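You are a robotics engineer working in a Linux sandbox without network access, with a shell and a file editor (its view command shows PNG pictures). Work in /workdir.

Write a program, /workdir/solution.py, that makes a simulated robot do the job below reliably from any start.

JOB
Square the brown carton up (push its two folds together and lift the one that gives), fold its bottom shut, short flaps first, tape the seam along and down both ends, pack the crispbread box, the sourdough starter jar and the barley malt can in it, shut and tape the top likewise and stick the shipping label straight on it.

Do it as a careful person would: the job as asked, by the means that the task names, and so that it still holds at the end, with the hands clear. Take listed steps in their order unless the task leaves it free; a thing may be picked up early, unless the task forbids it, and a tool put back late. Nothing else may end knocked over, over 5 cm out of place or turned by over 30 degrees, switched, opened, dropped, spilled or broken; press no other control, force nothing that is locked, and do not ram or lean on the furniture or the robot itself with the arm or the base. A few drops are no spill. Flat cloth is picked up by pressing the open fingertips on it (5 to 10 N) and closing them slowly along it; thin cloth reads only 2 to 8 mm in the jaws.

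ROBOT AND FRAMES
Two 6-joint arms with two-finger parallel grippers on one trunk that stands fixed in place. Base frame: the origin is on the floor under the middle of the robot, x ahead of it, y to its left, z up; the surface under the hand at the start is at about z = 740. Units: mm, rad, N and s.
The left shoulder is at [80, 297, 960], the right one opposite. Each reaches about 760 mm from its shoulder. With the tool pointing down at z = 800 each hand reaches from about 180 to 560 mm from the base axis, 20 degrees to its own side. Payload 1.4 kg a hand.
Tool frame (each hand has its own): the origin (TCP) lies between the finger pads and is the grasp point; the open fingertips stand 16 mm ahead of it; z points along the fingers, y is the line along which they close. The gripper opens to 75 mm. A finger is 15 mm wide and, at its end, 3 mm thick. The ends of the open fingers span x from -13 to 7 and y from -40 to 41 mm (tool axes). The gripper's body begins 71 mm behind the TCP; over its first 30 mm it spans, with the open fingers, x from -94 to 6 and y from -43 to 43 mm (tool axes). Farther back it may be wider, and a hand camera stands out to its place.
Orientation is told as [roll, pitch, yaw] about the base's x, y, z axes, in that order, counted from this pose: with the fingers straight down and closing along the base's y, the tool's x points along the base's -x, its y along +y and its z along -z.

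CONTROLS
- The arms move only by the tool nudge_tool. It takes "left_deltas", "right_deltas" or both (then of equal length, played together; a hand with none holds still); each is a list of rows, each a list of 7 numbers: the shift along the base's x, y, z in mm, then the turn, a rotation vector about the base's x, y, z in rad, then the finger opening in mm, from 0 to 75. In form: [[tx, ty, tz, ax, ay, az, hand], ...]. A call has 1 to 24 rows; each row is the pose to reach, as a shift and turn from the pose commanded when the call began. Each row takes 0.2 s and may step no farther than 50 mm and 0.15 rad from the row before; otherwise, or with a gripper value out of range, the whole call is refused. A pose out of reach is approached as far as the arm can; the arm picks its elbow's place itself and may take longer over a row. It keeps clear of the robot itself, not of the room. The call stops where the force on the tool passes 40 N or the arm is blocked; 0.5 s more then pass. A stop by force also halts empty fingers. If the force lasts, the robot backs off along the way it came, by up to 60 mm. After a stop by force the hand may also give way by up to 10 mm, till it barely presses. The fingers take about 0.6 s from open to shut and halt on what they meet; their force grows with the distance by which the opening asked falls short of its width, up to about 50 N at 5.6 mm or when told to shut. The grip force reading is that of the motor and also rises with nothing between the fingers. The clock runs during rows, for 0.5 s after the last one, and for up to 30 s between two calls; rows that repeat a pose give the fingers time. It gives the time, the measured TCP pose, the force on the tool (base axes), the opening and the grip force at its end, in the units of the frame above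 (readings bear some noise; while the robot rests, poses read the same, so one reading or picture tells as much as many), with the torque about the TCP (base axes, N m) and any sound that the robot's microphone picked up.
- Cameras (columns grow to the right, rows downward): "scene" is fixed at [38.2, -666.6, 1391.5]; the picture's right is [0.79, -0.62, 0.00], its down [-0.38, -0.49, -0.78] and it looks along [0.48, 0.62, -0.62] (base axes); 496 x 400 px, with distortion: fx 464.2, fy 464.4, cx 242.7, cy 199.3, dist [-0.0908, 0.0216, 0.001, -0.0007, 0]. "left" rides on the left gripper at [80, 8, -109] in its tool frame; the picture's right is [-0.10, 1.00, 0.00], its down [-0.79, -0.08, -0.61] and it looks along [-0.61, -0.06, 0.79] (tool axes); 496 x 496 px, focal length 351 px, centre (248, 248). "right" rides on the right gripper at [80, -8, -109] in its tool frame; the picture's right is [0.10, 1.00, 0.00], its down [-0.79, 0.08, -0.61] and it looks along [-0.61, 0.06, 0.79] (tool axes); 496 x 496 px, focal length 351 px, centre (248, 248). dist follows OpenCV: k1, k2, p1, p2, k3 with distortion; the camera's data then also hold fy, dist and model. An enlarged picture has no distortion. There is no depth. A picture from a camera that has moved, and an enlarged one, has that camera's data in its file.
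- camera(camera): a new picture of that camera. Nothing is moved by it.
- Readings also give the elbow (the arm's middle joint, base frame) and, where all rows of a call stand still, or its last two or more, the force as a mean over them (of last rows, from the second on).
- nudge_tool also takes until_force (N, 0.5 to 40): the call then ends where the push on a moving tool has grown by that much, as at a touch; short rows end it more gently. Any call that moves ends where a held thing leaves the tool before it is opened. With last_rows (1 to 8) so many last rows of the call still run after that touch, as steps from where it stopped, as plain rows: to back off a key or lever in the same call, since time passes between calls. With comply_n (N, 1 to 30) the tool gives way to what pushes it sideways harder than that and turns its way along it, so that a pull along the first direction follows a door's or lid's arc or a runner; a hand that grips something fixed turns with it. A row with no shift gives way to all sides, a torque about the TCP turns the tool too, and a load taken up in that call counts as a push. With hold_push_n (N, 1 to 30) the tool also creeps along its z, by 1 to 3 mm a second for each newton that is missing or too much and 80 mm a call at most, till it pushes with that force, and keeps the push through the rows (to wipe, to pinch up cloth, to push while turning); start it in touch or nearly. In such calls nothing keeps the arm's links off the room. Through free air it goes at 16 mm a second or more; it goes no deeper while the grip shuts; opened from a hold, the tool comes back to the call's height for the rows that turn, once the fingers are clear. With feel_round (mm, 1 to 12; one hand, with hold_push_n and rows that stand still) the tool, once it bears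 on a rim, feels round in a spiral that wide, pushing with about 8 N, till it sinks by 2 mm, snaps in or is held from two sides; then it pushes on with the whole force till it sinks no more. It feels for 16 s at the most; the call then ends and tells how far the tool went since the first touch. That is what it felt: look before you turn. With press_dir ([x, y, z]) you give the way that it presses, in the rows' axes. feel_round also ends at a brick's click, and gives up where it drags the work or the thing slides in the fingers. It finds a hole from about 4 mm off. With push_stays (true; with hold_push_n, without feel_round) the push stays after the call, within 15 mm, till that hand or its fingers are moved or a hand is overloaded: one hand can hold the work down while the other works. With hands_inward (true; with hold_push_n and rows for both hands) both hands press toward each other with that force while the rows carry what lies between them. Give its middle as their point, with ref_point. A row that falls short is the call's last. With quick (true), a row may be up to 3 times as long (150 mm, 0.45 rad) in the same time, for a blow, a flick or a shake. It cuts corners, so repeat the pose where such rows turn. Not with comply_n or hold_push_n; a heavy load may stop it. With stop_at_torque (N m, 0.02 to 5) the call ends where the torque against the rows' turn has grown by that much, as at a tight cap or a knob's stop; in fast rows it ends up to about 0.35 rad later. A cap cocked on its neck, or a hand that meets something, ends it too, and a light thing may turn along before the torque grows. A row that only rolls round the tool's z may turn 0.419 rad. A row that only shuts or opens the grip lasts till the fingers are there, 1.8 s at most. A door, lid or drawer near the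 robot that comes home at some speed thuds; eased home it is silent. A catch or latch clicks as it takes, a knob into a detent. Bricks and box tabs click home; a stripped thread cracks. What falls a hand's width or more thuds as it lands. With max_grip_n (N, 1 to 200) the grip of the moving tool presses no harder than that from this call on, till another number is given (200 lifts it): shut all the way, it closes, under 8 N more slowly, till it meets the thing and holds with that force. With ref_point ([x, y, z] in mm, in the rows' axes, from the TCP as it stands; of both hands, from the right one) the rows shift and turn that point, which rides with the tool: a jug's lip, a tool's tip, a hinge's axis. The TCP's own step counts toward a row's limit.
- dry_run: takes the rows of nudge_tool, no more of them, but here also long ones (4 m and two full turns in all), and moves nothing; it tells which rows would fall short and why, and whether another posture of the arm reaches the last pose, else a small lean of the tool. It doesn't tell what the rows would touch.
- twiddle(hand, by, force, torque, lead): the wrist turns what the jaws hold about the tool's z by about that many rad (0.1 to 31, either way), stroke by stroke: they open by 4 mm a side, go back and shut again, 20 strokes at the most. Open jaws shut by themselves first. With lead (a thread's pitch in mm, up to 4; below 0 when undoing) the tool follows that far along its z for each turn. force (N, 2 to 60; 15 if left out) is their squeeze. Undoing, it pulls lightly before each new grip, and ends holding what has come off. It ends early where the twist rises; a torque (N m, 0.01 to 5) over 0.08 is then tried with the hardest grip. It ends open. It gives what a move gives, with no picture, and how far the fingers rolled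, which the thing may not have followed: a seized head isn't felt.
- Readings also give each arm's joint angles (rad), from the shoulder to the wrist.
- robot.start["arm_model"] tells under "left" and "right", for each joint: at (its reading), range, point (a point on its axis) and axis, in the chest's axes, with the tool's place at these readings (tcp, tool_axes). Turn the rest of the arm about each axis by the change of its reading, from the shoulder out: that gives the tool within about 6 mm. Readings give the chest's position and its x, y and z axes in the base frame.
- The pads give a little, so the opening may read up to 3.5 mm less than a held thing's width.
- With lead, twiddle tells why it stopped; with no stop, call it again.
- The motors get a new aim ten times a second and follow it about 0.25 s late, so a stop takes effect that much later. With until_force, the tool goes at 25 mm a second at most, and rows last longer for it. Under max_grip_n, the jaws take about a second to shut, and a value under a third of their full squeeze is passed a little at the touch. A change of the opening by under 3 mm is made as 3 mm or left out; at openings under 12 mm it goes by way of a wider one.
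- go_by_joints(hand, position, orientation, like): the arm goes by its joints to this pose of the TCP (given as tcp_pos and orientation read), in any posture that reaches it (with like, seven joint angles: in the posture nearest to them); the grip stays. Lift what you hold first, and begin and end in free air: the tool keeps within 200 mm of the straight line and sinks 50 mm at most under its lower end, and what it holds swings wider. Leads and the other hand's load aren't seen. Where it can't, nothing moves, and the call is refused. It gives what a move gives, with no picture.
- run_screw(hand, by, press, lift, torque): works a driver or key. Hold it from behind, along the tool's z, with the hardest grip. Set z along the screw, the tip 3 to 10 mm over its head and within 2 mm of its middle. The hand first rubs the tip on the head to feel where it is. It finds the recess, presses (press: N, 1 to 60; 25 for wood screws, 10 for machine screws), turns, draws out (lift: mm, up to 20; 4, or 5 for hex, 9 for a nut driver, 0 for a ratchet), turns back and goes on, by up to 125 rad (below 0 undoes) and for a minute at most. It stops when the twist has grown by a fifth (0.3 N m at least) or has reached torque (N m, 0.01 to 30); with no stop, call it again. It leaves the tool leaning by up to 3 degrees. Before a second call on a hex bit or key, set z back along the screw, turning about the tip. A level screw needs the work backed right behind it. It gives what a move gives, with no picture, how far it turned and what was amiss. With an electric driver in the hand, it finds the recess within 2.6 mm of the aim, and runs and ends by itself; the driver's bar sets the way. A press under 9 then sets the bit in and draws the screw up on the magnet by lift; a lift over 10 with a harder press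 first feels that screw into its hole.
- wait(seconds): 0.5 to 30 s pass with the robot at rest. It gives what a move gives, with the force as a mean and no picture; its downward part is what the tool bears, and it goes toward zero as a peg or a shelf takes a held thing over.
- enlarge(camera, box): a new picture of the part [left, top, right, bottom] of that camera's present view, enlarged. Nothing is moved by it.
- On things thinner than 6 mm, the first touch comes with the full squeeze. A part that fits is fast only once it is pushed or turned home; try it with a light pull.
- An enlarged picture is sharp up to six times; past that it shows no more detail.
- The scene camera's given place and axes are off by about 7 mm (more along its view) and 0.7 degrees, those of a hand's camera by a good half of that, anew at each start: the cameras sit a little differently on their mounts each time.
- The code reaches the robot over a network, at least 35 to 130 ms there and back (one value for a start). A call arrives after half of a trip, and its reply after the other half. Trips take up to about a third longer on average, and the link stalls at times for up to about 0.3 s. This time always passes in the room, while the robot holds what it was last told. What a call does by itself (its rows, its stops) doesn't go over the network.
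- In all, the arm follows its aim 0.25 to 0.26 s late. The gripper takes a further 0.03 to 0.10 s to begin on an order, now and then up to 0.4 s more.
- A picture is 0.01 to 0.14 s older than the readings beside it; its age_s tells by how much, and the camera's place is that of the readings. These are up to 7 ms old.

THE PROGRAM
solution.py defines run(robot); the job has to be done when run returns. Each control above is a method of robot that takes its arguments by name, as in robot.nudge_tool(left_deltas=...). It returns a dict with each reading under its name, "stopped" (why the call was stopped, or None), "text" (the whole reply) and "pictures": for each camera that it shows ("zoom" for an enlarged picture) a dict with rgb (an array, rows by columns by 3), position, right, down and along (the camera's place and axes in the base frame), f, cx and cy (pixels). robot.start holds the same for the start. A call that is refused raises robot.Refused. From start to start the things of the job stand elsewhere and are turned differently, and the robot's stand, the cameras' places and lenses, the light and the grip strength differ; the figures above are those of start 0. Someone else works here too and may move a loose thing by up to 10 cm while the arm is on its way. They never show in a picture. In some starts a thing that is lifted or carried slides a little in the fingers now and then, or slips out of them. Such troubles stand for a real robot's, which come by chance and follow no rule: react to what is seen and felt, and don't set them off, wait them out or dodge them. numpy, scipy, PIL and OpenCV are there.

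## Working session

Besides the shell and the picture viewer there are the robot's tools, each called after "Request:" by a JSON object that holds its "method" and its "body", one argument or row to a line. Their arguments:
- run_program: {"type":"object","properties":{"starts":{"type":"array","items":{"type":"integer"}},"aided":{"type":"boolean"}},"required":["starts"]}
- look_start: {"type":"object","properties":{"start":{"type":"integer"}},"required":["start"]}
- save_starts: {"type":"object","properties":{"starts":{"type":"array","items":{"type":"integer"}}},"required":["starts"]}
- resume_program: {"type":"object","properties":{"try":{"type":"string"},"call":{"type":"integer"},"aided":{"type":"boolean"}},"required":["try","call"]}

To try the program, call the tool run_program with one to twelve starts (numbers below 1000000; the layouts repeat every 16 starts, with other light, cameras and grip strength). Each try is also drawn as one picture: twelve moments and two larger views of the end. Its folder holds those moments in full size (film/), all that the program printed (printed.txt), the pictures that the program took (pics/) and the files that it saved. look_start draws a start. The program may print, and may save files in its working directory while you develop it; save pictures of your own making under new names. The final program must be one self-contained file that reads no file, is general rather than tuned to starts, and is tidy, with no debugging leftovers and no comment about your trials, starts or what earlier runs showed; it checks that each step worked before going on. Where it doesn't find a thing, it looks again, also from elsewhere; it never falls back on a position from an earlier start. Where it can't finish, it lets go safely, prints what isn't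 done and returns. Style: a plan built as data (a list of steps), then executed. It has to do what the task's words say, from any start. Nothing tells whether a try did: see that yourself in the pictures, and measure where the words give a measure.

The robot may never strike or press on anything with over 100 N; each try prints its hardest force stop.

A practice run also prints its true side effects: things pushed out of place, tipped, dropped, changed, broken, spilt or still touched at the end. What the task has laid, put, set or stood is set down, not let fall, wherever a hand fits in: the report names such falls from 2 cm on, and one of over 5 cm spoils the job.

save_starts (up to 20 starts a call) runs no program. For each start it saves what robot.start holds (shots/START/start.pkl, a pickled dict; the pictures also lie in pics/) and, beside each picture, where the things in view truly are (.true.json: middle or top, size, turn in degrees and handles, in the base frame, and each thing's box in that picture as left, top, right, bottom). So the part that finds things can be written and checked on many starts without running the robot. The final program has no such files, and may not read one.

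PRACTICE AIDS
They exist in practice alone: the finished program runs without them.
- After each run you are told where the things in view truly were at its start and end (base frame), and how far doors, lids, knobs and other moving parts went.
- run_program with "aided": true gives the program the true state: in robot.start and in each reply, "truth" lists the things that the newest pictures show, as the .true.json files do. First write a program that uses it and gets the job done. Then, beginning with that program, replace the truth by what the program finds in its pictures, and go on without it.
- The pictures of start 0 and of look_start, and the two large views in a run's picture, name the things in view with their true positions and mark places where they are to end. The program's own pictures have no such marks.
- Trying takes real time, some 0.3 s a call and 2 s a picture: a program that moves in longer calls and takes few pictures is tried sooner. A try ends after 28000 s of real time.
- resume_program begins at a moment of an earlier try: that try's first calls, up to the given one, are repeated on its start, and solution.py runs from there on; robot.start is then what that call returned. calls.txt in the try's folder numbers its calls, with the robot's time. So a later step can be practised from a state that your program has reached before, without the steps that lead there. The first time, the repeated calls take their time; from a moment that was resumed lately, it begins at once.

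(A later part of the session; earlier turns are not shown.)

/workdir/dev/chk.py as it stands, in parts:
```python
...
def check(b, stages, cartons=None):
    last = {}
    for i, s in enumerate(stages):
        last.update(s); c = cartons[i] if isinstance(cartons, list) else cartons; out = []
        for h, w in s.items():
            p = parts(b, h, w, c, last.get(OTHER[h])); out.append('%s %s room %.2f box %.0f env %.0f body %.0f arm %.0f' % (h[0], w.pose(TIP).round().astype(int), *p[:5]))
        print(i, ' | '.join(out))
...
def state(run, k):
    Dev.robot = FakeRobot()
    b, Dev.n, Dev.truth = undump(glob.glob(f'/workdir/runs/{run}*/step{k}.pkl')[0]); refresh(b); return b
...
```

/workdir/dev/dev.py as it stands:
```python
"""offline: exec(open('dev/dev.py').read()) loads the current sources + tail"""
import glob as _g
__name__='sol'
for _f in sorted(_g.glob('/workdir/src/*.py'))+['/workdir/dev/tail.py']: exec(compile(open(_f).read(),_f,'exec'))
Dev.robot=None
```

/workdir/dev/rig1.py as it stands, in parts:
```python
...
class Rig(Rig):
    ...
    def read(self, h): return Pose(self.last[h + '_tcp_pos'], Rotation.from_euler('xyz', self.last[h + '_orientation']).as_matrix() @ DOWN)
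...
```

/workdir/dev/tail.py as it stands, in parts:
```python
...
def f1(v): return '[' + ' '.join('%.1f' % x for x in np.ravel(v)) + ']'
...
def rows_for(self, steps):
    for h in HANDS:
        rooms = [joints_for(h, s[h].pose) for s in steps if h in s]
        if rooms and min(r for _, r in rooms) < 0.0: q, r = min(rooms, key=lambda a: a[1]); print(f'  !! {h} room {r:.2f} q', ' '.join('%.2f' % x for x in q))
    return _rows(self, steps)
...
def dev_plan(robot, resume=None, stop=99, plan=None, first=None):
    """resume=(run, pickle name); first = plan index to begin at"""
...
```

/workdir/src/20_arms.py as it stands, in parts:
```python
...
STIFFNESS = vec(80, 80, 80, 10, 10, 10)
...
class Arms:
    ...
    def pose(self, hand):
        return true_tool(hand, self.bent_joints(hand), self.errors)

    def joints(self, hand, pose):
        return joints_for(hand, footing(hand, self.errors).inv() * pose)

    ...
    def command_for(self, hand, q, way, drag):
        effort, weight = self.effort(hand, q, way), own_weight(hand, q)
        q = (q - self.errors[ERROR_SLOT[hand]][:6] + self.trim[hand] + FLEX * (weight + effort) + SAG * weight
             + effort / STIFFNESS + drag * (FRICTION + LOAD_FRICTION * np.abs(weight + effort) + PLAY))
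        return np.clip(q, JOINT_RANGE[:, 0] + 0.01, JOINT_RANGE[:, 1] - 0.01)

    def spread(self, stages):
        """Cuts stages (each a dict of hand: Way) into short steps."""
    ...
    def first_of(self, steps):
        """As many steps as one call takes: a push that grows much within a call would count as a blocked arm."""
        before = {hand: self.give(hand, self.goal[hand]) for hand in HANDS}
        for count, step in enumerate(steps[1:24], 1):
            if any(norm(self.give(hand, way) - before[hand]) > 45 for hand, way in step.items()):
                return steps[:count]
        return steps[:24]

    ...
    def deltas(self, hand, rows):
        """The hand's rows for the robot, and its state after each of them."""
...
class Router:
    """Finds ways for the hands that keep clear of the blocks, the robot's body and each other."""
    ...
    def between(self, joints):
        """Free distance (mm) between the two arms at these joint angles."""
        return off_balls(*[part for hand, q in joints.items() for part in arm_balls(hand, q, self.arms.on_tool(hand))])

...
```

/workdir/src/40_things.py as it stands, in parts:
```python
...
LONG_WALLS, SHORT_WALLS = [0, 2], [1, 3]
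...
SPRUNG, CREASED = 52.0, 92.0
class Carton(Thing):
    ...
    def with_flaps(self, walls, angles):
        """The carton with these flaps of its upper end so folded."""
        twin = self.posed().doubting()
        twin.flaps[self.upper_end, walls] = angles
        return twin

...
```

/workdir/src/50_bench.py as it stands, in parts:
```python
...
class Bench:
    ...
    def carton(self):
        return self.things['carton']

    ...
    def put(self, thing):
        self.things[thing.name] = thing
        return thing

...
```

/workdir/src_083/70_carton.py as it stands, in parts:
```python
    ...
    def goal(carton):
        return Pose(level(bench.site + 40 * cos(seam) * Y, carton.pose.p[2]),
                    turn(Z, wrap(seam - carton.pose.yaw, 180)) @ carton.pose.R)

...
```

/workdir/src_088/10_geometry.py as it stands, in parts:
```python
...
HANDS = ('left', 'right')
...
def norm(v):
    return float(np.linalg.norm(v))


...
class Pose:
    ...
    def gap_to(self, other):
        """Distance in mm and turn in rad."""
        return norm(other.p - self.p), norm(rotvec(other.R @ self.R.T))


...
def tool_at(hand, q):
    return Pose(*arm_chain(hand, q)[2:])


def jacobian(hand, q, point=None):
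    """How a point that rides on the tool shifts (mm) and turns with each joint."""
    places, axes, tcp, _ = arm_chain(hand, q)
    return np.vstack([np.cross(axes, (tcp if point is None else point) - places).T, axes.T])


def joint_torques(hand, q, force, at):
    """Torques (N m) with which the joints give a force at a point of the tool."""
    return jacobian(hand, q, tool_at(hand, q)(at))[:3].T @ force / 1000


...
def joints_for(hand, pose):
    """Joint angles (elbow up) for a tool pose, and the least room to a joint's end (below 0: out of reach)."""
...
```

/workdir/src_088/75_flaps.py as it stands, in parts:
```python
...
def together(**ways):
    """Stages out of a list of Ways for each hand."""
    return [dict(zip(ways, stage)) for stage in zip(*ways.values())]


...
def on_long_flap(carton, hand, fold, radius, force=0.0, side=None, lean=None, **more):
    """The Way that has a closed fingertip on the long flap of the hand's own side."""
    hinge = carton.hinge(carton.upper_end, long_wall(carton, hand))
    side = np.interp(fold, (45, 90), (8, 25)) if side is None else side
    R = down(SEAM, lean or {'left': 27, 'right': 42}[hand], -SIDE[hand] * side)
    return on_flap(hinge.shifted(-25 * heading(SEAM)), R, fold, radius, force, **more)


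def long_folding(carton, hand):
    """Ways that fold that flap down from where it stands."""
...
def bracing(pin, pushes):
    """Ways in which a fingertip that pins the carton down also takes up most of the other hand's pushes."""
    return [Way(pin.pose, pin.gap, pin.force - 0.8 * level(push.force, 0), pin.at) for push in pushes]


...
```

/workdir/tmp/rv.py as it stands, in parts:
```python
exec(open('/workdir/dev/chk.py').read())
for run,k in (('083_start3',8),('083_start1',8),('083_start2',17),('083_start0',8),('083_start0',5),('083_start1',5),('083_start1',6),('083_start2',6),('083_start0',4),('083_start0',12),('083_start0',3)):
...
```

```bash
cd /workdir; grep -v " tip=" runs/089_start5/log.txt | cut -c1-200
```

```text
== step 12 after call 288 clock 518.1 real 0 pack the jar
[293] see carton [422.8 -0.6 792.5] yaw 0.4 fold 87 flaps [[90, 90, 90, 90], [0, 0, 0, 0]] | err [-0.0 1.8 0.5] 0.2deg fold 87 bb=90 fb=90 lb=96 rb=95 m=0.89 moved 1
[299] see carton [454.6 36.8 792.5] yaw 32.7 fold 88 flaps [[90, 90, 90, 90], [0, 0, 0, 0]] | err [-0.1 2.1 0.5] 0.0deg fold 87 bb=90 fb=90 lb=95 rb=95? m=0.92 moved 5
[304] see sourdough starter jar [292.8 -281.7 776.0] yaw -65.0 | err [-0.2 0.3 0.0] yaw 66.0 tilt 0 m=0.75 moved 1
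[313] see carton [454.3 36.1 792.5] yaw 32.6 fold 88 flaps [[90, 90, 90, 90], [0, 0, 0, 0]] | err [-0.3 1.4 0.5] 0.1deg fold 87 bb=90 fb=90 lb=95? rb=95 m=0.93 moved 1
   held sourdough starter jar [501.1 73.1 976.6] yaw 33.3 | err [1.1 1.1 -2.4] yaw 165.0 tilt 14 my tilt 13
== step 13 after call 321 clock 591.9 real 121 pack the can
[325] see barley malt can [382.8 -300.5 775.0] yaw -0.0 | err [1.8 2.5 0.0] yaw 63.0 tilt 0 m=0.90 moved 0
[334] see carton [454.1 35.8 792.5] yaw 32.6 fold 88 flaps [[90, 90, 90, 90], [0, 0, 0, 0]] | err [-0.6 1.2 0.5] 0.2deg fold 87 bb=90 fb=90 lb=93? rb=90 m=0.91 moved 0
    goods sourdough starter jar [73.0 42.7 35.0] [493.0, 110.0, 783.0] y176.0 t0
   held barley malt can [517.8 51.1 976.2] yaw 33.0 | err [1.8 2.1 -0.8] yaw 96.0 tilt 14 my tilt 14
== step 14 after call 340 clock 629.3 real 183 pack the crispbread
[344] see crispbread box [319.8 371.3 773.0] yaw 14.9 | err [-2.2 3.3 0.0] yaw 15.0 tilt 0 m=0.65 moved 2
[353] see carton [455.1 34.9 792.5] yaw 32.7 fold 88 flaps [[90, 90, 90, 90], [0, 0, 0, 0]] | err [-0.6 1.3 0.5] 0.0deg fold 87 bb=90 fb=90 lb=93 rb=90? m=0.86 moved 1
    goods sourdough starter jar [72.1 43.2 35.0] [493.0, 109.0, 783.0] y176.0 t0
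    goods barley malt can [47.1 -21.6 34.0] [507.0, 41.0, 782.0] y96.0 t0
   held crispbread box [435.3 30.8 983.0] yaw -57.5 | err [-0.7 1.8 2.0] yaw -57.0 tilt 9 my tilt 14
== step 15 after call 359 clock 669.2 real 251 fold the top flaps
[364] see carton [454.8 34.7 792.5] yaw 32.6 fold 88 flaps [[90, 90, 90, 90], [0, 0, 0, 0]] | err [-0.8 1.1 0.5] 0.2deg fold 87 bb=90? fb=90? lb=92 rb=90 m=0.92 moved 0
    goods crispbread box [-6.2 0.8 29.0] [450.0, 31.0, 777.0] y-57.0 t0
    goods sourdough starter jar [72.1 43.2 35.0] [493.0, 109.0, 783.0] y176.0 t0
    goods barley malt can [47.1 -21.6 34.0] [507.0, 41.0, 782.0] y96.0 t0
  [383] >> stopped in row 3 (right hand): the arm was blocked (hand on something outside); the commanded pose is now the measured one
TROUBLE 15 Trouble('stopped in row 3 (right hand): the arm was blocked (hand on something outside)') after_stop:483 < run:471 < run_stages:2558 < fold_second_long_flap:1929 < fold_top_flaps:1994
[383]  true [453.2 34.3 792.0] ex[84 55  0] ey[  0   0 100] yaw 33.2 fold 87 bbf=90 btf=90 fbf=90 lbf=92 ltf=95 rbf=90 rtf=90
Could not fold the top flaps: stopped in row 3 (right hand): the arm was blocked (hand on something outside).
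== recover after call 383
[393] see carton [453.3 36.7 792.5] yaw 33.2 fold 88 flaps [[90, 90, 90, 90], [0, 92, 53, 92]] | err [0.1 2.4 0.5] 0.0deg fold 87 bb=90 bt=52 fb=90 lb=92 lt=95 rb=90? rt=89 m=0.94 moved 2
   recovered; held {} packed {'sourdough starter jar', 'barley malt can', 'crispbread box'}
== step 15 after call 393 clock 729.5 real 363 fold the top flaps
[398] see carton [452.8 35.9 792.5] yaw 33.2 fold 88 flaps [[90, 90, 90, 90], [0, 92, 53, 92]] | err [-0.3 1.6 0.5] 0.1deg fold 87 bb=90 bt=52 fb=90 lb=92 lt=95 rb=90? rt=89 m=0.92 moved 1
[412] see carton [453.5 36.2 792.5] yaw 33.2 fold 88 flaps [[90, 90, 90, 90], [51, 92, 54, 92]] | err [0.3 1.9 0.5] 0.0deg fold 87 bb=90 bt=53 fb=90 ft=50 lb=92 lt=95 rb=90? rt=89 m=0.93 moved 1
== step 16 after call 412 clock 759.6 real 415 fetch the tape gun for the top
[417] see tape gun [613.2 -269.2 769.0] yaw -10.4 | err [2.2 0.8 0.0] yaw -10.0 tilt 0 m=0.74 moved 1
TROUBLE 16 Trouble('the tape gun has left the fingers') check_grip:1240 < look_in_hand:1244 < look_in_hand:2545 < pick_gun:2027 < fetch_gun:2056
[422]  true [453.2 34.3 792.0] ex[84 55  0] ey[  0   0 100] yaw 33.2 fold 87 bbf=90 btf=53 fbf=90? ftf=50 lbf=92 ltf=95 rbf=90? rtf=89
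Could not fetch the tape gun for the top: the tape gun has left the fingers.
== recover after call 422
  [423] >> stopped in row 1 (right hand): the held thing left the tool; the commanded pose is now the measured one
[435] see carton [453.6 36.3 792.5] yaw 33.3 fold 88 flaps [[90, 90, 90, 90], [51, 92, 53, 92]] | err [0.4 2.0 0.5] 0.0deg fold 87 bb=90 bt=53 fb=90 ft=50 lb=92 lt=95 rb=90? rt=89 m=0.94 moved 0
   recovered; held {} packed {'sourdough starter jar', 'barley malt can', 'crispbread box'}
== step 16 after call 439 clock 795.0 real 468 fetch the tape gun for the top
[444] see tape gun [624.7 -264.2 769.0] yaw -12.6 | err [1.7 1.8 0.0] yaw -12.0 tilt 0 m=0.71 moved 2
   fits [np.float64(0.64), np.float64(0.5), np.float64(0.35)]
[451] in right tape gun [623.0 -261.4 793.8] yaw -12.1 | err [-1.0 1.6 1.8] yaw -12.0 tilt 1 my tilt 1.4 grip at [-99.0 -18.3 2.5] change [3.3 0.0 -0.4] [-0.0 1.4 -0.0] m=0.64 doubt [1.3 1.4 0.3] gap 
   fits [np.float64(0.85), np.float64(0.8), np.float64(0.85)]
[459] in right tape gun [488.2 -133.6 1071.6] yaw 5.0 | err [2.2 1.4 -0.4] yaw 3.0 tilt 91 my tilt 92.5 grip at [-101.9 -18.3 3.0] change [2.0 0.0 6.8] [0.0 3.4 0.0] m=0.85 doubt [1.5 1.1 0.3] gap 21.
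== step 17 after call 465 clock 837.6 real 549 tape the top
[469] see carton [453.5 35.9 792.5] yaw 33.0 fold 87 flaps [[90, 90, 90, 90], [50, 92, 53, 92]] | err [0.3 1.6 0.5] 0.2deg fold 87 bb=90 bt=53 fb=90 ft=50 lb=92 lt=95 rb=90? rt=89 m=0.89 moved 0
   fits [np.float64(0.8), np.float64(0.79), np.float64(0.47)]
[471] in left tape gun [632.5 160.0 1033.4] yaw -128.5 | err [-1.5 -1.0 1.4] yaw -130.0 tilt 88 my tilt 88.1 grip at [-49.5 -18.3 3.1] change [-1.1 0.0 -1.3] [-0.0 -1.8 0.0] m=0.80 doubt [1.8 0.7 0.2]
  [477] >> heard: rip
  [478] >> heard: rip
  [480] >> heard: rip
  [481] >> heard: rip
  [482] >> heard: rip, rip
  [489] >> heard: rip, rip, rip
  [490] >> heard: rip
  [497] >> heard: rip
  [498] >> heard: snap
== step 18 after call 502 clock 914.0 real 743 put the tape gun back after the top
   fits [np.float64(0.81), np.float64(0.8), np.float64(0.34)]
[507] in left tape gun [487.5 -141.4 1070.8] yaw 1.1 | err [1.5 -0.4 -0.2] yaw 0.0 tilt 90 my tilt 90.3 grip at [-49.8 -18.3 -0.7] change [-0.3 -0.0 2.9] [-0.0 1.0 0.0] m=0.81 doubt [1.9 1.5 0.5] gap 
   fits [np.float64(0.66), np.float64(0.48), np.float64(0.35)]
[519] in right tape gun [608.9 -266.9 792.3] yaw -10.3 | err [-1.1 3.1 1.3] yaw -10.0 tilt 0 my tilt 0.6 grip at [-102.1 -18.3 1.8] change [0.5 0.0 -1.4] [0.0 -0.8 0.0] m=0.66 doubt [1.3 1.4 0.3] gap 
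[527] see tape gun [615.1 -264.5 769.0] yaw -9.6 | err [2.1 0.5 0.0] yaw -9.0 tilt 0 m=0.81 moved 3
== step 19 after call 527 clock 956.2 real 834 check the tape on the top
[531] see carton [453.6 36.8 792.5] yaw 33.2 fold 87 flaps [[90, 90, 90, 90], [90, 90, 90, 90]] | err [0.5 2.5 0.5] 0.1deg fold 87 bb=90 bt=90 fb=90 ft=90 lb=92 lt=95 rb=90? rt=90 m=0.86 moved 1
   tape on left [100 100 100 100 100 100  99  95  82  54  25  12  13  17]
   tape on right [100 100 100 100 100 100 100 100 100 100 100 100 100 100]
   tape on scene [  0   0 100 100 100 100 100 100 100 100 100 100 100 100]
   tape off left [12 14 27 26 27 28 30 28 26 24 10  9 21 30]
   tape off right [ 2 13 15 27 27 29 30 28 27 24 19 17 19 19]
   tape off scene [ 6 23 24 25 26 26 27 27 24 22 17 16 17 17]
== step 20 after call 531 clock 961.7 real 843 take the label
[536] see label feeder [494.4 416.5 815.0] yaw 23.1 | err [-0.6 1.5 0.0] yaw -67.0 tilt 0 m=0.69 moved 3
== step 21 after call 539 clock 979.4 real 868 lay the label on the carton
[541] see carton [453.1 36.1 792.5] yaw 33.0 fold 87 flaps [[90, 90, 90, 90], [90, 90, 90, 90]] | err [-0.1 1.8 0.5] 0.2deg fold 87 bb=90 bt=90 fb=90 ft=90 lb=92 lt=95 rb=90? rt=90 m=0.88 moved 1
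   held shipping label [449.6 72.3 956.5] yaw 32.9 | err [6.6 6.3 24.5] yaw -57.0 tilt 32 my tilt 8
[544] see shipping label [441.5 67.1 844.9] yaw 33.2 | err [5.5 4.1 -7.1] yaw -57.0 tilt 1 m=0.97 moved 7
   held shipping label [436.6 63.5 856.7] yaw 33.2 | err [0.6 0.5 4.7] yaw -57.0 tilt 1 my tilt 8
== step 22 after call 552 clock 1004.2 real 926 press the label down
[557] see carton [452.7 36.0 792.5] yaw 33.2 fold 87 flaps [[90, 90, 90, 90], [90, 90, 90, 90]] | err [-0.5 1.8 0.5] 0.0deg fold 87 bb=90 bt=90 fb=90 ft=90 lb=92 lt=95 rb=90? rt=90 m=0.80 moved 0
[560] see shipping label [434.7 64.2 844.9] yaw 32.9 | err [-0.3 2.2 -0.1] yaw -57.0 tilt 0 m=0.77 moved 1
[565] see carton [452.5 35.9 792.5] yaw 33.0 fold 87 flaps [[90, 90, 90, 90], [90, 90, 90, 90]] | err [-0.7 1.7 0.5] 0.3deg fold 87 bb=90 bt=90 fb=90 ft=90 lb=92? lt=95 rb=90 rt=90 m=0.83 moved 0
[577] see carton [452.6 35.8 792.5] yaw 33.1 fold 87 flaps [[90, 90, 90, 90], [90, 90, 90, 90]] | err [-0.5 1.5 0.5] 0.1deg fold 87 bb=90 bt=90 fb=90 ft=90 lb=92 lt=95 rb=90? rt=90 m=0.82 moved 0
[580] see shipping label [434.9 64.1 844.9] yaw 33.0 | err [-0.1 2.1 -0.1] yaw -57.0 tilt 0 m=0.77 moved 1
== step 23 after call 580 clock 1075.3 real 1061 clear the hands
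== step 24 after call 581 clock 1080.7 real 1065 END
```

View /workdir/runs/089_start5/film.png

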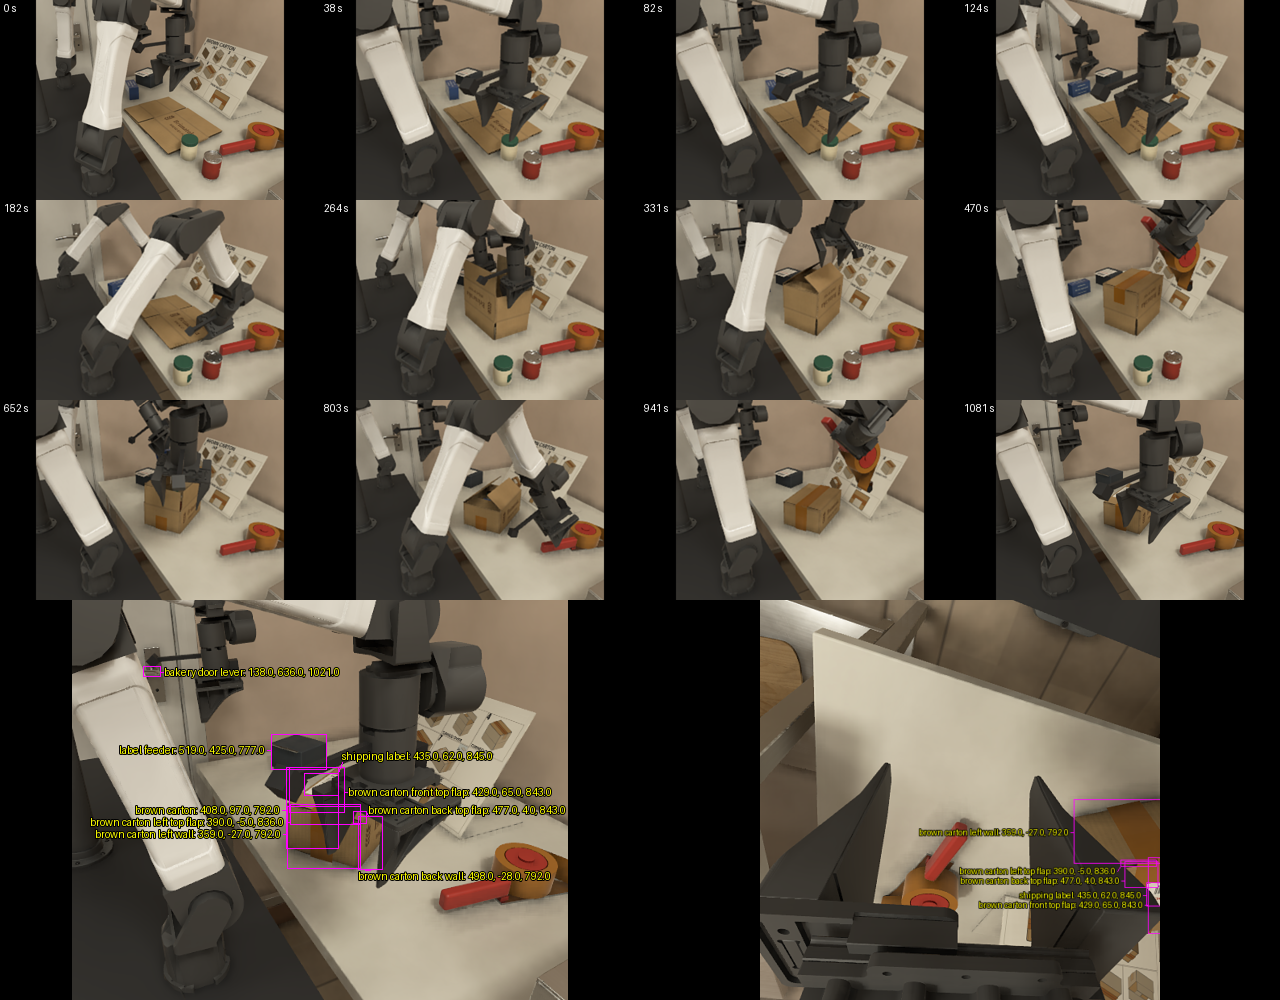

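```bash
cd /workdir; d=runs/089_start5; awk '/== step 15 after call 359/,/== step 16 after call 412/' $d/log.txt | grep -E "tip=|stopped" | cut -c1-140; rm -f tmp/a.png; dev/see 089_start5 577 580
```

```text
[360]  r tip=[272.5 -275.3 985.1] e=[-2.0 -0.8 -0.3] eR=[0.4 0.0 0.1] F=[1.9 -0.6 2.2] gap=61.9
[365]  l tip=[530.0 100.7 836.9] e=[3.8 2.3 4.4] eR=[0.7 -0.6 0.5] F=[0.1 -0.4 10.0] gap=69.6
[365]  r tip=[391.4 -34.6 821.7] e=[-1.0 -0.5 -6.2] eR=[-0.5 0.2 0.7] F=[1.2 2.1 3.6] gap=62.2
[368]  l tip=[530.5 101.6 838.3] e=[5.0 3.4 -0.7] eR=[2.0 -1.3 0.7] F=[-2.3 -2.3 18.7] gap=69.6
[369]  r tip=[379.8 -43.7 790.8] e=[2.0 0.4 3.4] eR=[-0.1 -0.6 0.2] F=[-1.7 -1.3 0.0] gap=14.2
[370]  r tip=[378.2 -43.7 791.1] e=[0.5 0.6 3.8] eR=[-0.4 -0.5 0.9] F=[-1.7 -0.5 0.0] gap=9.1
[372]  r tip=[394.9 -33.8 934.0] e=[1.5 -0.5 -0.2] eR=[0.3 0.1 0.0] F=[0.2 1.1 -2.3] gap=0.0
[375]  l tip=[531.9 102.5 838.8] e=[6.3 4.1 -0.3] eR=[2.8 -1.8 1.0] F=[-6.5 0.1 16.4] gap=69.6
[375]  r tip=[448.7 -2.4 871.9] e=[-3.4 0.6 -3.3] eR=[-0.2 0.5 -0.0] F=[1.1 -1.4 7.6] gap=0.0
[378]  l tip=[564.9 142.1 918.1] e=[2.6 -2.8 3.8] eR=[-0.3 -0.9 0.2] F=[-7.3 2.3 -2.1] gap=69.6
[380]  r tip=[451.3 -1.0 848.7] e=[1.1 -1.3 1.6] eR=[0.3 -0.3 -0.7] F=[-2.4 0.0 14.4] gap=0.0
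[381]  l tip=[561.6 142.7 915.8] e=[-0.4 -2.2 1.7] eR=[-0.2 0.1 -0.1] F=[-1.2 -0.1 1.1] gap=0.0
  [383] >> stopped in row 3 (right hand): the arm was blocked (hand on something outside); the commanded pose is now the measured one
[383]  l tip=[380.8 100.7 912.5] e=[0.0 0.0 0.0] eR=[0.0 0.0 0.0] F=[-1.3 0.6 -0.4] gap=0.0
[383]  r tip=[462.9 -0.3 848.9] e=[0.0 0.0 0.0] eR=[0.0 0.0 0.0] F=[-1.4 -2.6 4.0] gap=0.0
TROUBLE 15 Trouble('stopped in row 3 (right hand): the arm was blocked (hand on something outside)') after_stop:483 < run:471 < run_stages:2
Could not fold the top flaps: stopped in row 3 (right hand): the arm was blocked (hand on something outside).
[384]  l tip=[380.9 101.0 912.6] e=[0.1 0.3 0.1] eR=[-0.0 0.0 0.0] F=[0.7 0.3 -0.7] gap=0.0
[385]  l tip=[355.6 90.4 1001.9] e=[2.0 -2.6 1.4] eR=[-0.2 -0.8 -0.1] F=[0.8 -0.2 -2.7] gap=0.0
[386]  r tip=[463.2 -0.1 850.1] e=[0.5 0.0 0.8] eR=[0.1 -0.1 -0.1] F=[-1.1 -0.8 2.2] gap=0.0
[387]  r tip=[447.9 -40.9 922.9] e=[-0.3 -2.8 -5.5] eR=[-0.5 0.3 -0.0] F=[-0.7 0.3 -2.5] gap=0.0
[394]  l tip=[400.7 108.1 955.9] e=[-0.2 -0.4 -0.3] eR=[-0.1 0.1 -0.0] F=[-4.0 2.0 -1.4] gap=0.0
[394]  r tip=[393.9 -70.1 936.9] e=[-2.3 -1.9 -0.8] eR=[-0.5 0.0 0.0] F=[3.9 1.4 0.3] gap=0.0
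[400]  l tip=[377.9 98.2 879.6] e=[-0.0 -1.0 1.3] eR=[-0.4 -0.2 0.3] F=[3.2 -2.6 -1.6] gap=0.0
[400]  r tip=[449.3 0.8 849.5] e=[0.4 -1.3 2.3] eR=[0.4 -0.3 -0.4] F=[-2.0 -1.1 11.0] gap=0.0
[404]  l tip=[415.9 39.6 849.0] e=[1.5 -3.4 1.9] eR=[-1.5 -0.1 0.3] F=[1.6 -3.0 11.6] gap=0.0
[404]  r tip=[454.6 2.1 846.7] e=[4.6 1.7 -0.4] eR=[0.1 -0.3 -0.3] F=[-2.6 2.3 21.0] gap=0.0
[408]  l tip=[389.4 82.6 924.8] e=[1.9 -1.9 2.6] eR=[-0.5 -0.4 0.2] F=[4.1 -3.8 0.8] gap=0.0
[408]  r tip=[477.6 -39.1 924.9] e=[1.6 0.1 2.7] eR=[0.3 -0.5 0.0] F=[-6.9 -1.0 -1.6] gap=0.0
```

View /workdir/tmp/a.png

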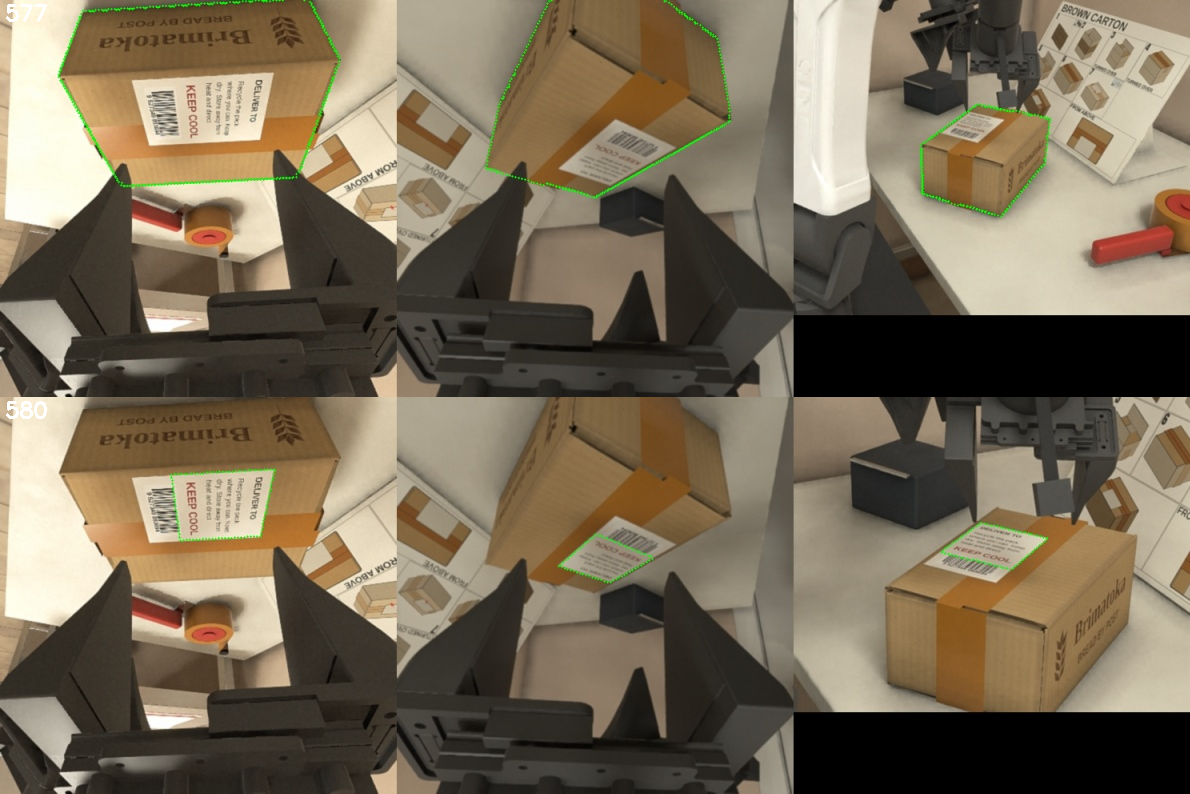

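```bash
cd /workdir; cat dev/chk.py | head -40; cat > tmp/t1.py <<'EOF'
exec(open('/workdir/dev/chk.py').read())
b = state('089_start5', 15); a = b.arms
c = b.put(b.carton.with_flaps(SHORT_WALLS, CREASED))
for other, hand in (('right','left'),('left','right')):
  for lean in (30, 24, 18):
    pushes, pin = long_folding(c, hand), on_long_flap(c, other, 91, 48, 24, lean=lean)
    st = together(**{hand: pushes, other: bracing(pin, pushes)})
    out=[]
    for s in st:
        w = s[other]; q = a.joints(other, w.pose)[0]
        raw = norm(jacobian(other, q)[3:] @ (joint_torques(other, q, w.force, w.at) / STIFFNESS))
        P = tool_at(other, a.command_for(other, q, w, np.zeros(6))); g = P.gap_to(w.pose)
        out.append('%.2f/%.2f/%.0f' % (raw, g[1], g[0]))
    print(other, lean, ' '.join(out), 'between', [round(Router(a, []).between({h: joints_for(h, w.pose)[0] for h, w in s.items()})) for s in st], 'room %.2f' % joints_for(other, pin.pose)[1])
w = long_folding(c, 'right')[-1]; q = a.joints('right', w.pose)[0]; print(tool_at('right', a.command_for('right', q, w, np.zeros(6))).gap_to(w.pose))
EOF
python3 tmp/t1.py
```

```text
"""offline helpers: fake bench and stage checks"""
exec(open('/workdir/dev/dev.py').read())
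class FakeRobot:
    start = pickle.load(open('/workdir/shots/4/start.pkl', 'rb'))
def fake(edge=300):
    b = Bench(FakeRobot()); b.edge = edge; b.ends = (-450, 450); b.site = vec(450, 0, TABLE); return b
def upside(psi, x=450, y=0, flaps=None):
    c = Carton().posed(Pose((x, y, 866), turn(Z, psi) @ np.column_stack([X, -Z, Y])), 90)
    if flaps is not None: c.flaps[BOTTOM] = flaps
    return c
def upright(psi, x=450, y=0, flaps=None):
    c = Carton(); c.flaps[BOTTOM] = 90
    if flaps is not None: c.flaps[TOP] = flaps
    return c.posed(Pose((x, y, 794), turn(Z, psi) @ np.column_stack([X, Z, -Y])), 90)
def parts(b, hand, way, carton=None, other=None):
    q, room = joints_for(hand, way.pose); gap = way.gap if way.gap is not None else b.arms.gap[hand]
    on = b.arms.on_tool(hand, gap); m, r = arm_balls(hand, q, on); n = len(on)
    keep = np.ones(len(r), bool); keep[[0, 1, 6, 7]] = False
    c = min(off_block(m[keep], r[keep], *k) for k in carton.blocks()) if carton else 99
    room_b = min(off_block(m, r, *k) for k in b.blocks(['carton']))
    body = min(min(off_block(m[:n], r[:n], *k) for k in BODY), off_balls(m[:n], r[:n], m[n:n + 7], r[n:n + 7]))
    arm = 99 if other is None else off_balls(m, r, *arm_balls(OTHER[hand], joints_for(OTHER[hand], other.pose)[0], b.arms.on_tool(OTHER[hand], other.gap or 0)))
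    return room, c, room_b, body, arm, q
def check(b, stages, cartons=None):
    last = {}
    for i, s in enumerate(stages):
        last.update(s); c = cartons[i] if isinstance(cartons, list) else cartons; out = []
        for h, w in s.items():
            p = parts(b, h, w, c, last.get(OTHER[h])); out.append('%s %s room %.2f box %.0f env %.0f body %.0f arm %.0f' % (h[0], w.pose(TIP).round().astype(int), *p[:5]))
        print(i, ' | '.join(out))
def scores(b, hand, poses, carton, gap=0, blocks=None):
    """vectorised: room, box, env, body for many poses"""
    qr = [joints_for(hand, p) for p in poses]; q = np.array([a for a, _ in qr]); room = np.array([r for _, r in qr])
    on = b.arms.on_tool(hand, gap); m, r = arm_balls(hand, q, on); n = len(on)
    keep = np.ones(len(r), bool); keep[[0, 6]] = False
    box = np.min([off_block(m[:, keep], r[keep], *k) for k in carton.blocks()], 0) if carton else 99 + 0 * room
    env = np.min([off_block(m, r, *k) for k in b.blocks(['carton'])], 0)
    body = np.minimum(np.min([off_block(m[:, :n], r[:n], *k) for k in BODY], 0), off_balls(m[:, :n], r[:n], m[:, n:n + 7], r[n:n + 7]))
    return np.column_stack([room, box, env, body])
def best_axes(b, hand, stations, grid, gap=0, local=TIP, top=5, wb=3.0):
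right 30 0.43/0.41/131 0.43/0.41/131 0.42/0.40/129 0.42/0.40/128 0.42/0.40/128 0.42/0.40/128 0.42/0.40/129 0.42/0.40/129 0.43/0.41/131 between [77, 59, 48, 34, 18, 5, -5, -5, -4] room 1.07
right 24 0.38/0.35/117 0.38/0.35/117 0.36/0.34/114 0.36/0.34/113 0.36/0.34/113 0.36/0.34/114 0.36/0.34/114 0.37/0.34/115 0.38/0.35/117 between [77, 58, 47, 33, 17, 4, -5, -4, -3] room 0.90
right 18 0.32/0.29/105 0.32/0.29/105 0.31/0.28/102 0.30/0.27/100 0.30/0.27/100 0.30/0.27/101 0.31/0.27/101 0.31/0.28/102 0.32/0.29/106 between [77, 58, 47, 33, 17, 5, -4, -2, -1] room 0.70
left 30 0.56/0.54/154 0.56/0.54/154 0.49/0.51/149 0.44/0.46/136 0.44/0.46/136 0.46/0.47/140 0.48/0.49/144 0.51/0.52/152 0.56/0.54/154 between [76, 58, 47, 33, 19, 7, 0, -5, -8] room 0.95
left 24 0.53/0.53/155 0.53/0.53/155 0.47/0.48/142 0.42/0.43/129 0.42/0.43/129 0.43/0.44/133 0.45/0.46/137 0.48/0.49/145 0.54/0.53/155 between [76, 59, 48, 34, 19, 6, -2, -6, -9] room 1.00
left 18 0.50/0.51/150 0.50/0.51/150 0.44/0.44/134 0.39/0.39/121 0.39/0.39/121 0.40/0.41/125 0.42/0.43/129 0.45/0.46/137 0.51/0.52/152 between [77, 58, 47, 34, 18, 4, -4, -7, -9] room 1.02
(83.09011783985845, 0.27258694199578243)
```

```bash
cd /workdir; sed -n 379,384p runs/089_start5/calls.txt; sed -n 399,404p runs/089_start5/calls.txt; cat > tmp/t1.py <<'EOF'
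exec(open('/workdir/dev/chk.py').read())
b = state('089_start5', 15); a = b.arms
c = b.put(b.carton.with_flaps(SHORT_WALLS, CREASED))
def sim(*stages):
    steps = a.spread(stages)
    while steps:
        rows = a.rows_for(a.first_of(steps)); print('call', len(rows))
        for n, row in rows:
            if 'right' in row:
                P, w, _ = row['right']; q0 = joints_for('right', w.pose)[0]; q1 = joints_for('right', P)[0]
                print('   ', n, 'lead', f1(P.p - w.pose.p), '%.0f %.2f' % P.gap_to(w.pose), 'step %.0f' % P.gap_to(a.sent['right'])[0], np.round(q1 - q0, 2).tolist())
        for h in HANDS:
            st = a.deltas(h, rows)[1][-1]; a.sent[h], a.goal[h], a.drag[h] = st
        steps = steps[rows[-1][0] + 1:]
for h, w in (('right', long_folding(c, 'right')[-1]), ('left', long_folding(c, 'left')[0])):
    a.goal[h] = w; a.gap[h] = 0; a.sent[h] = tool_at(h, a.command_for(h, a.joints(h, w.pose)[0], w, np.zeros(6)))
pushes, pin = long_folding(c, 'left'), on_long_flap(c, 'right', 91, 48, 24, lean=30)
sim(*together(left=pushes, right=bracing(pin, pushes))[1:4])
EOF
python3 tmp/t1.py
```

```text
379 708.0 s nudge_tool
380 708.8 s nudge_tool
381 710.5 s nudge_tool
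382 714.8 s nudge_tool
383 716.6 s nudge_tool
384 717.6 s nudge_tool
399 740.0 s nudge_tool
400 741.4 s nudge_tool
401 742.7 s nudge_tool
402 747.0 s nudge_tool
403 748.2 s nudge_tool
404 749.0 s nudge_tool
call 3
    0 lead [-53.2 -47.6 -62.8] 95 0.28 step 12 [-0.02, 0.02, 0.16, 0.05, 0.07, 0.05]
    0 lead [-55.8 -56.3 -70.9] 106 0.35 step 24 [-0.02, 0.06, 0.12, 0.13, 0.1, 0.03]
    1 lead [-62.4 -66.4 -80.7] 122 0.39 step 39 [-0.02, 0.08, 0.13, 0.14, 0.14, 0.03]
call 5
    0 lead [-66.3 -74.6 -89.2] 134 0.43 step 12 [-0.02, 0.1, 0.15, 0.13, 0.17, 0.02]
    1 lead [-70.3 -69.5 -88.2] 132 0.42 step 10 [-0.02, 0.1, 0.15, 0.14, 0.15, 0.02]
    2 lead [-74.3 -64.4 -87.1] 131 0.42 step 12 [-0.01, 0.1, 0.15, 0.14, 0.13, 0.03]
    3 lead [-77.5 -60.6 -86.2] 131 0.42 step 16 [-0.0, 0.1, 0.15, 0.14, 0.11, 0.03]
    4 lead [-80.7 -56.7 -85.3] 130 0.42 step 20 [0.0, 0.1, 0.15, 0.14, 0.1, 0.04]
```

```bash
cd /workdir; sed -i 's/- before\[hand\]) > 45 for hand/- before[hand]) > 36 for hand/' src/20_arms.py; cat > dev/exp.py <<'EOF'
def run(robot):
    dev_plan(robot)
EOF
cat > dev/brief <<'EOF'
#!/bin/bash
# brief RUN: troubles, folds and goods of each start
for d in /workdir/runs/$1*; do echo "#### $(basename $d)"; grep -E "^(TROUBLE|Error|   recovered)|NOT FOUND| find |END|!!|stopped in|out of reach" $d/log.txt | cut -c1-${W:-200} | uniq | head -${N:-30}
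awk '/== step (4|5) /{print "   before step " $3 ": " last} /see carton/{for(i=1;i<=NF;i++) if($i=="fold"){last="fold " $(i+1); break}}' $d/log.txt | tr '\n' ' '; echo; grep "goods" $d/log.txt | tail -3 | cut -c1-100; grep "see shipping label" $d/log.txt | tail -1 | cut -c1-140; done
EOF
chmod +x dev/brief; dev/build
```

```text
2639 lines
```

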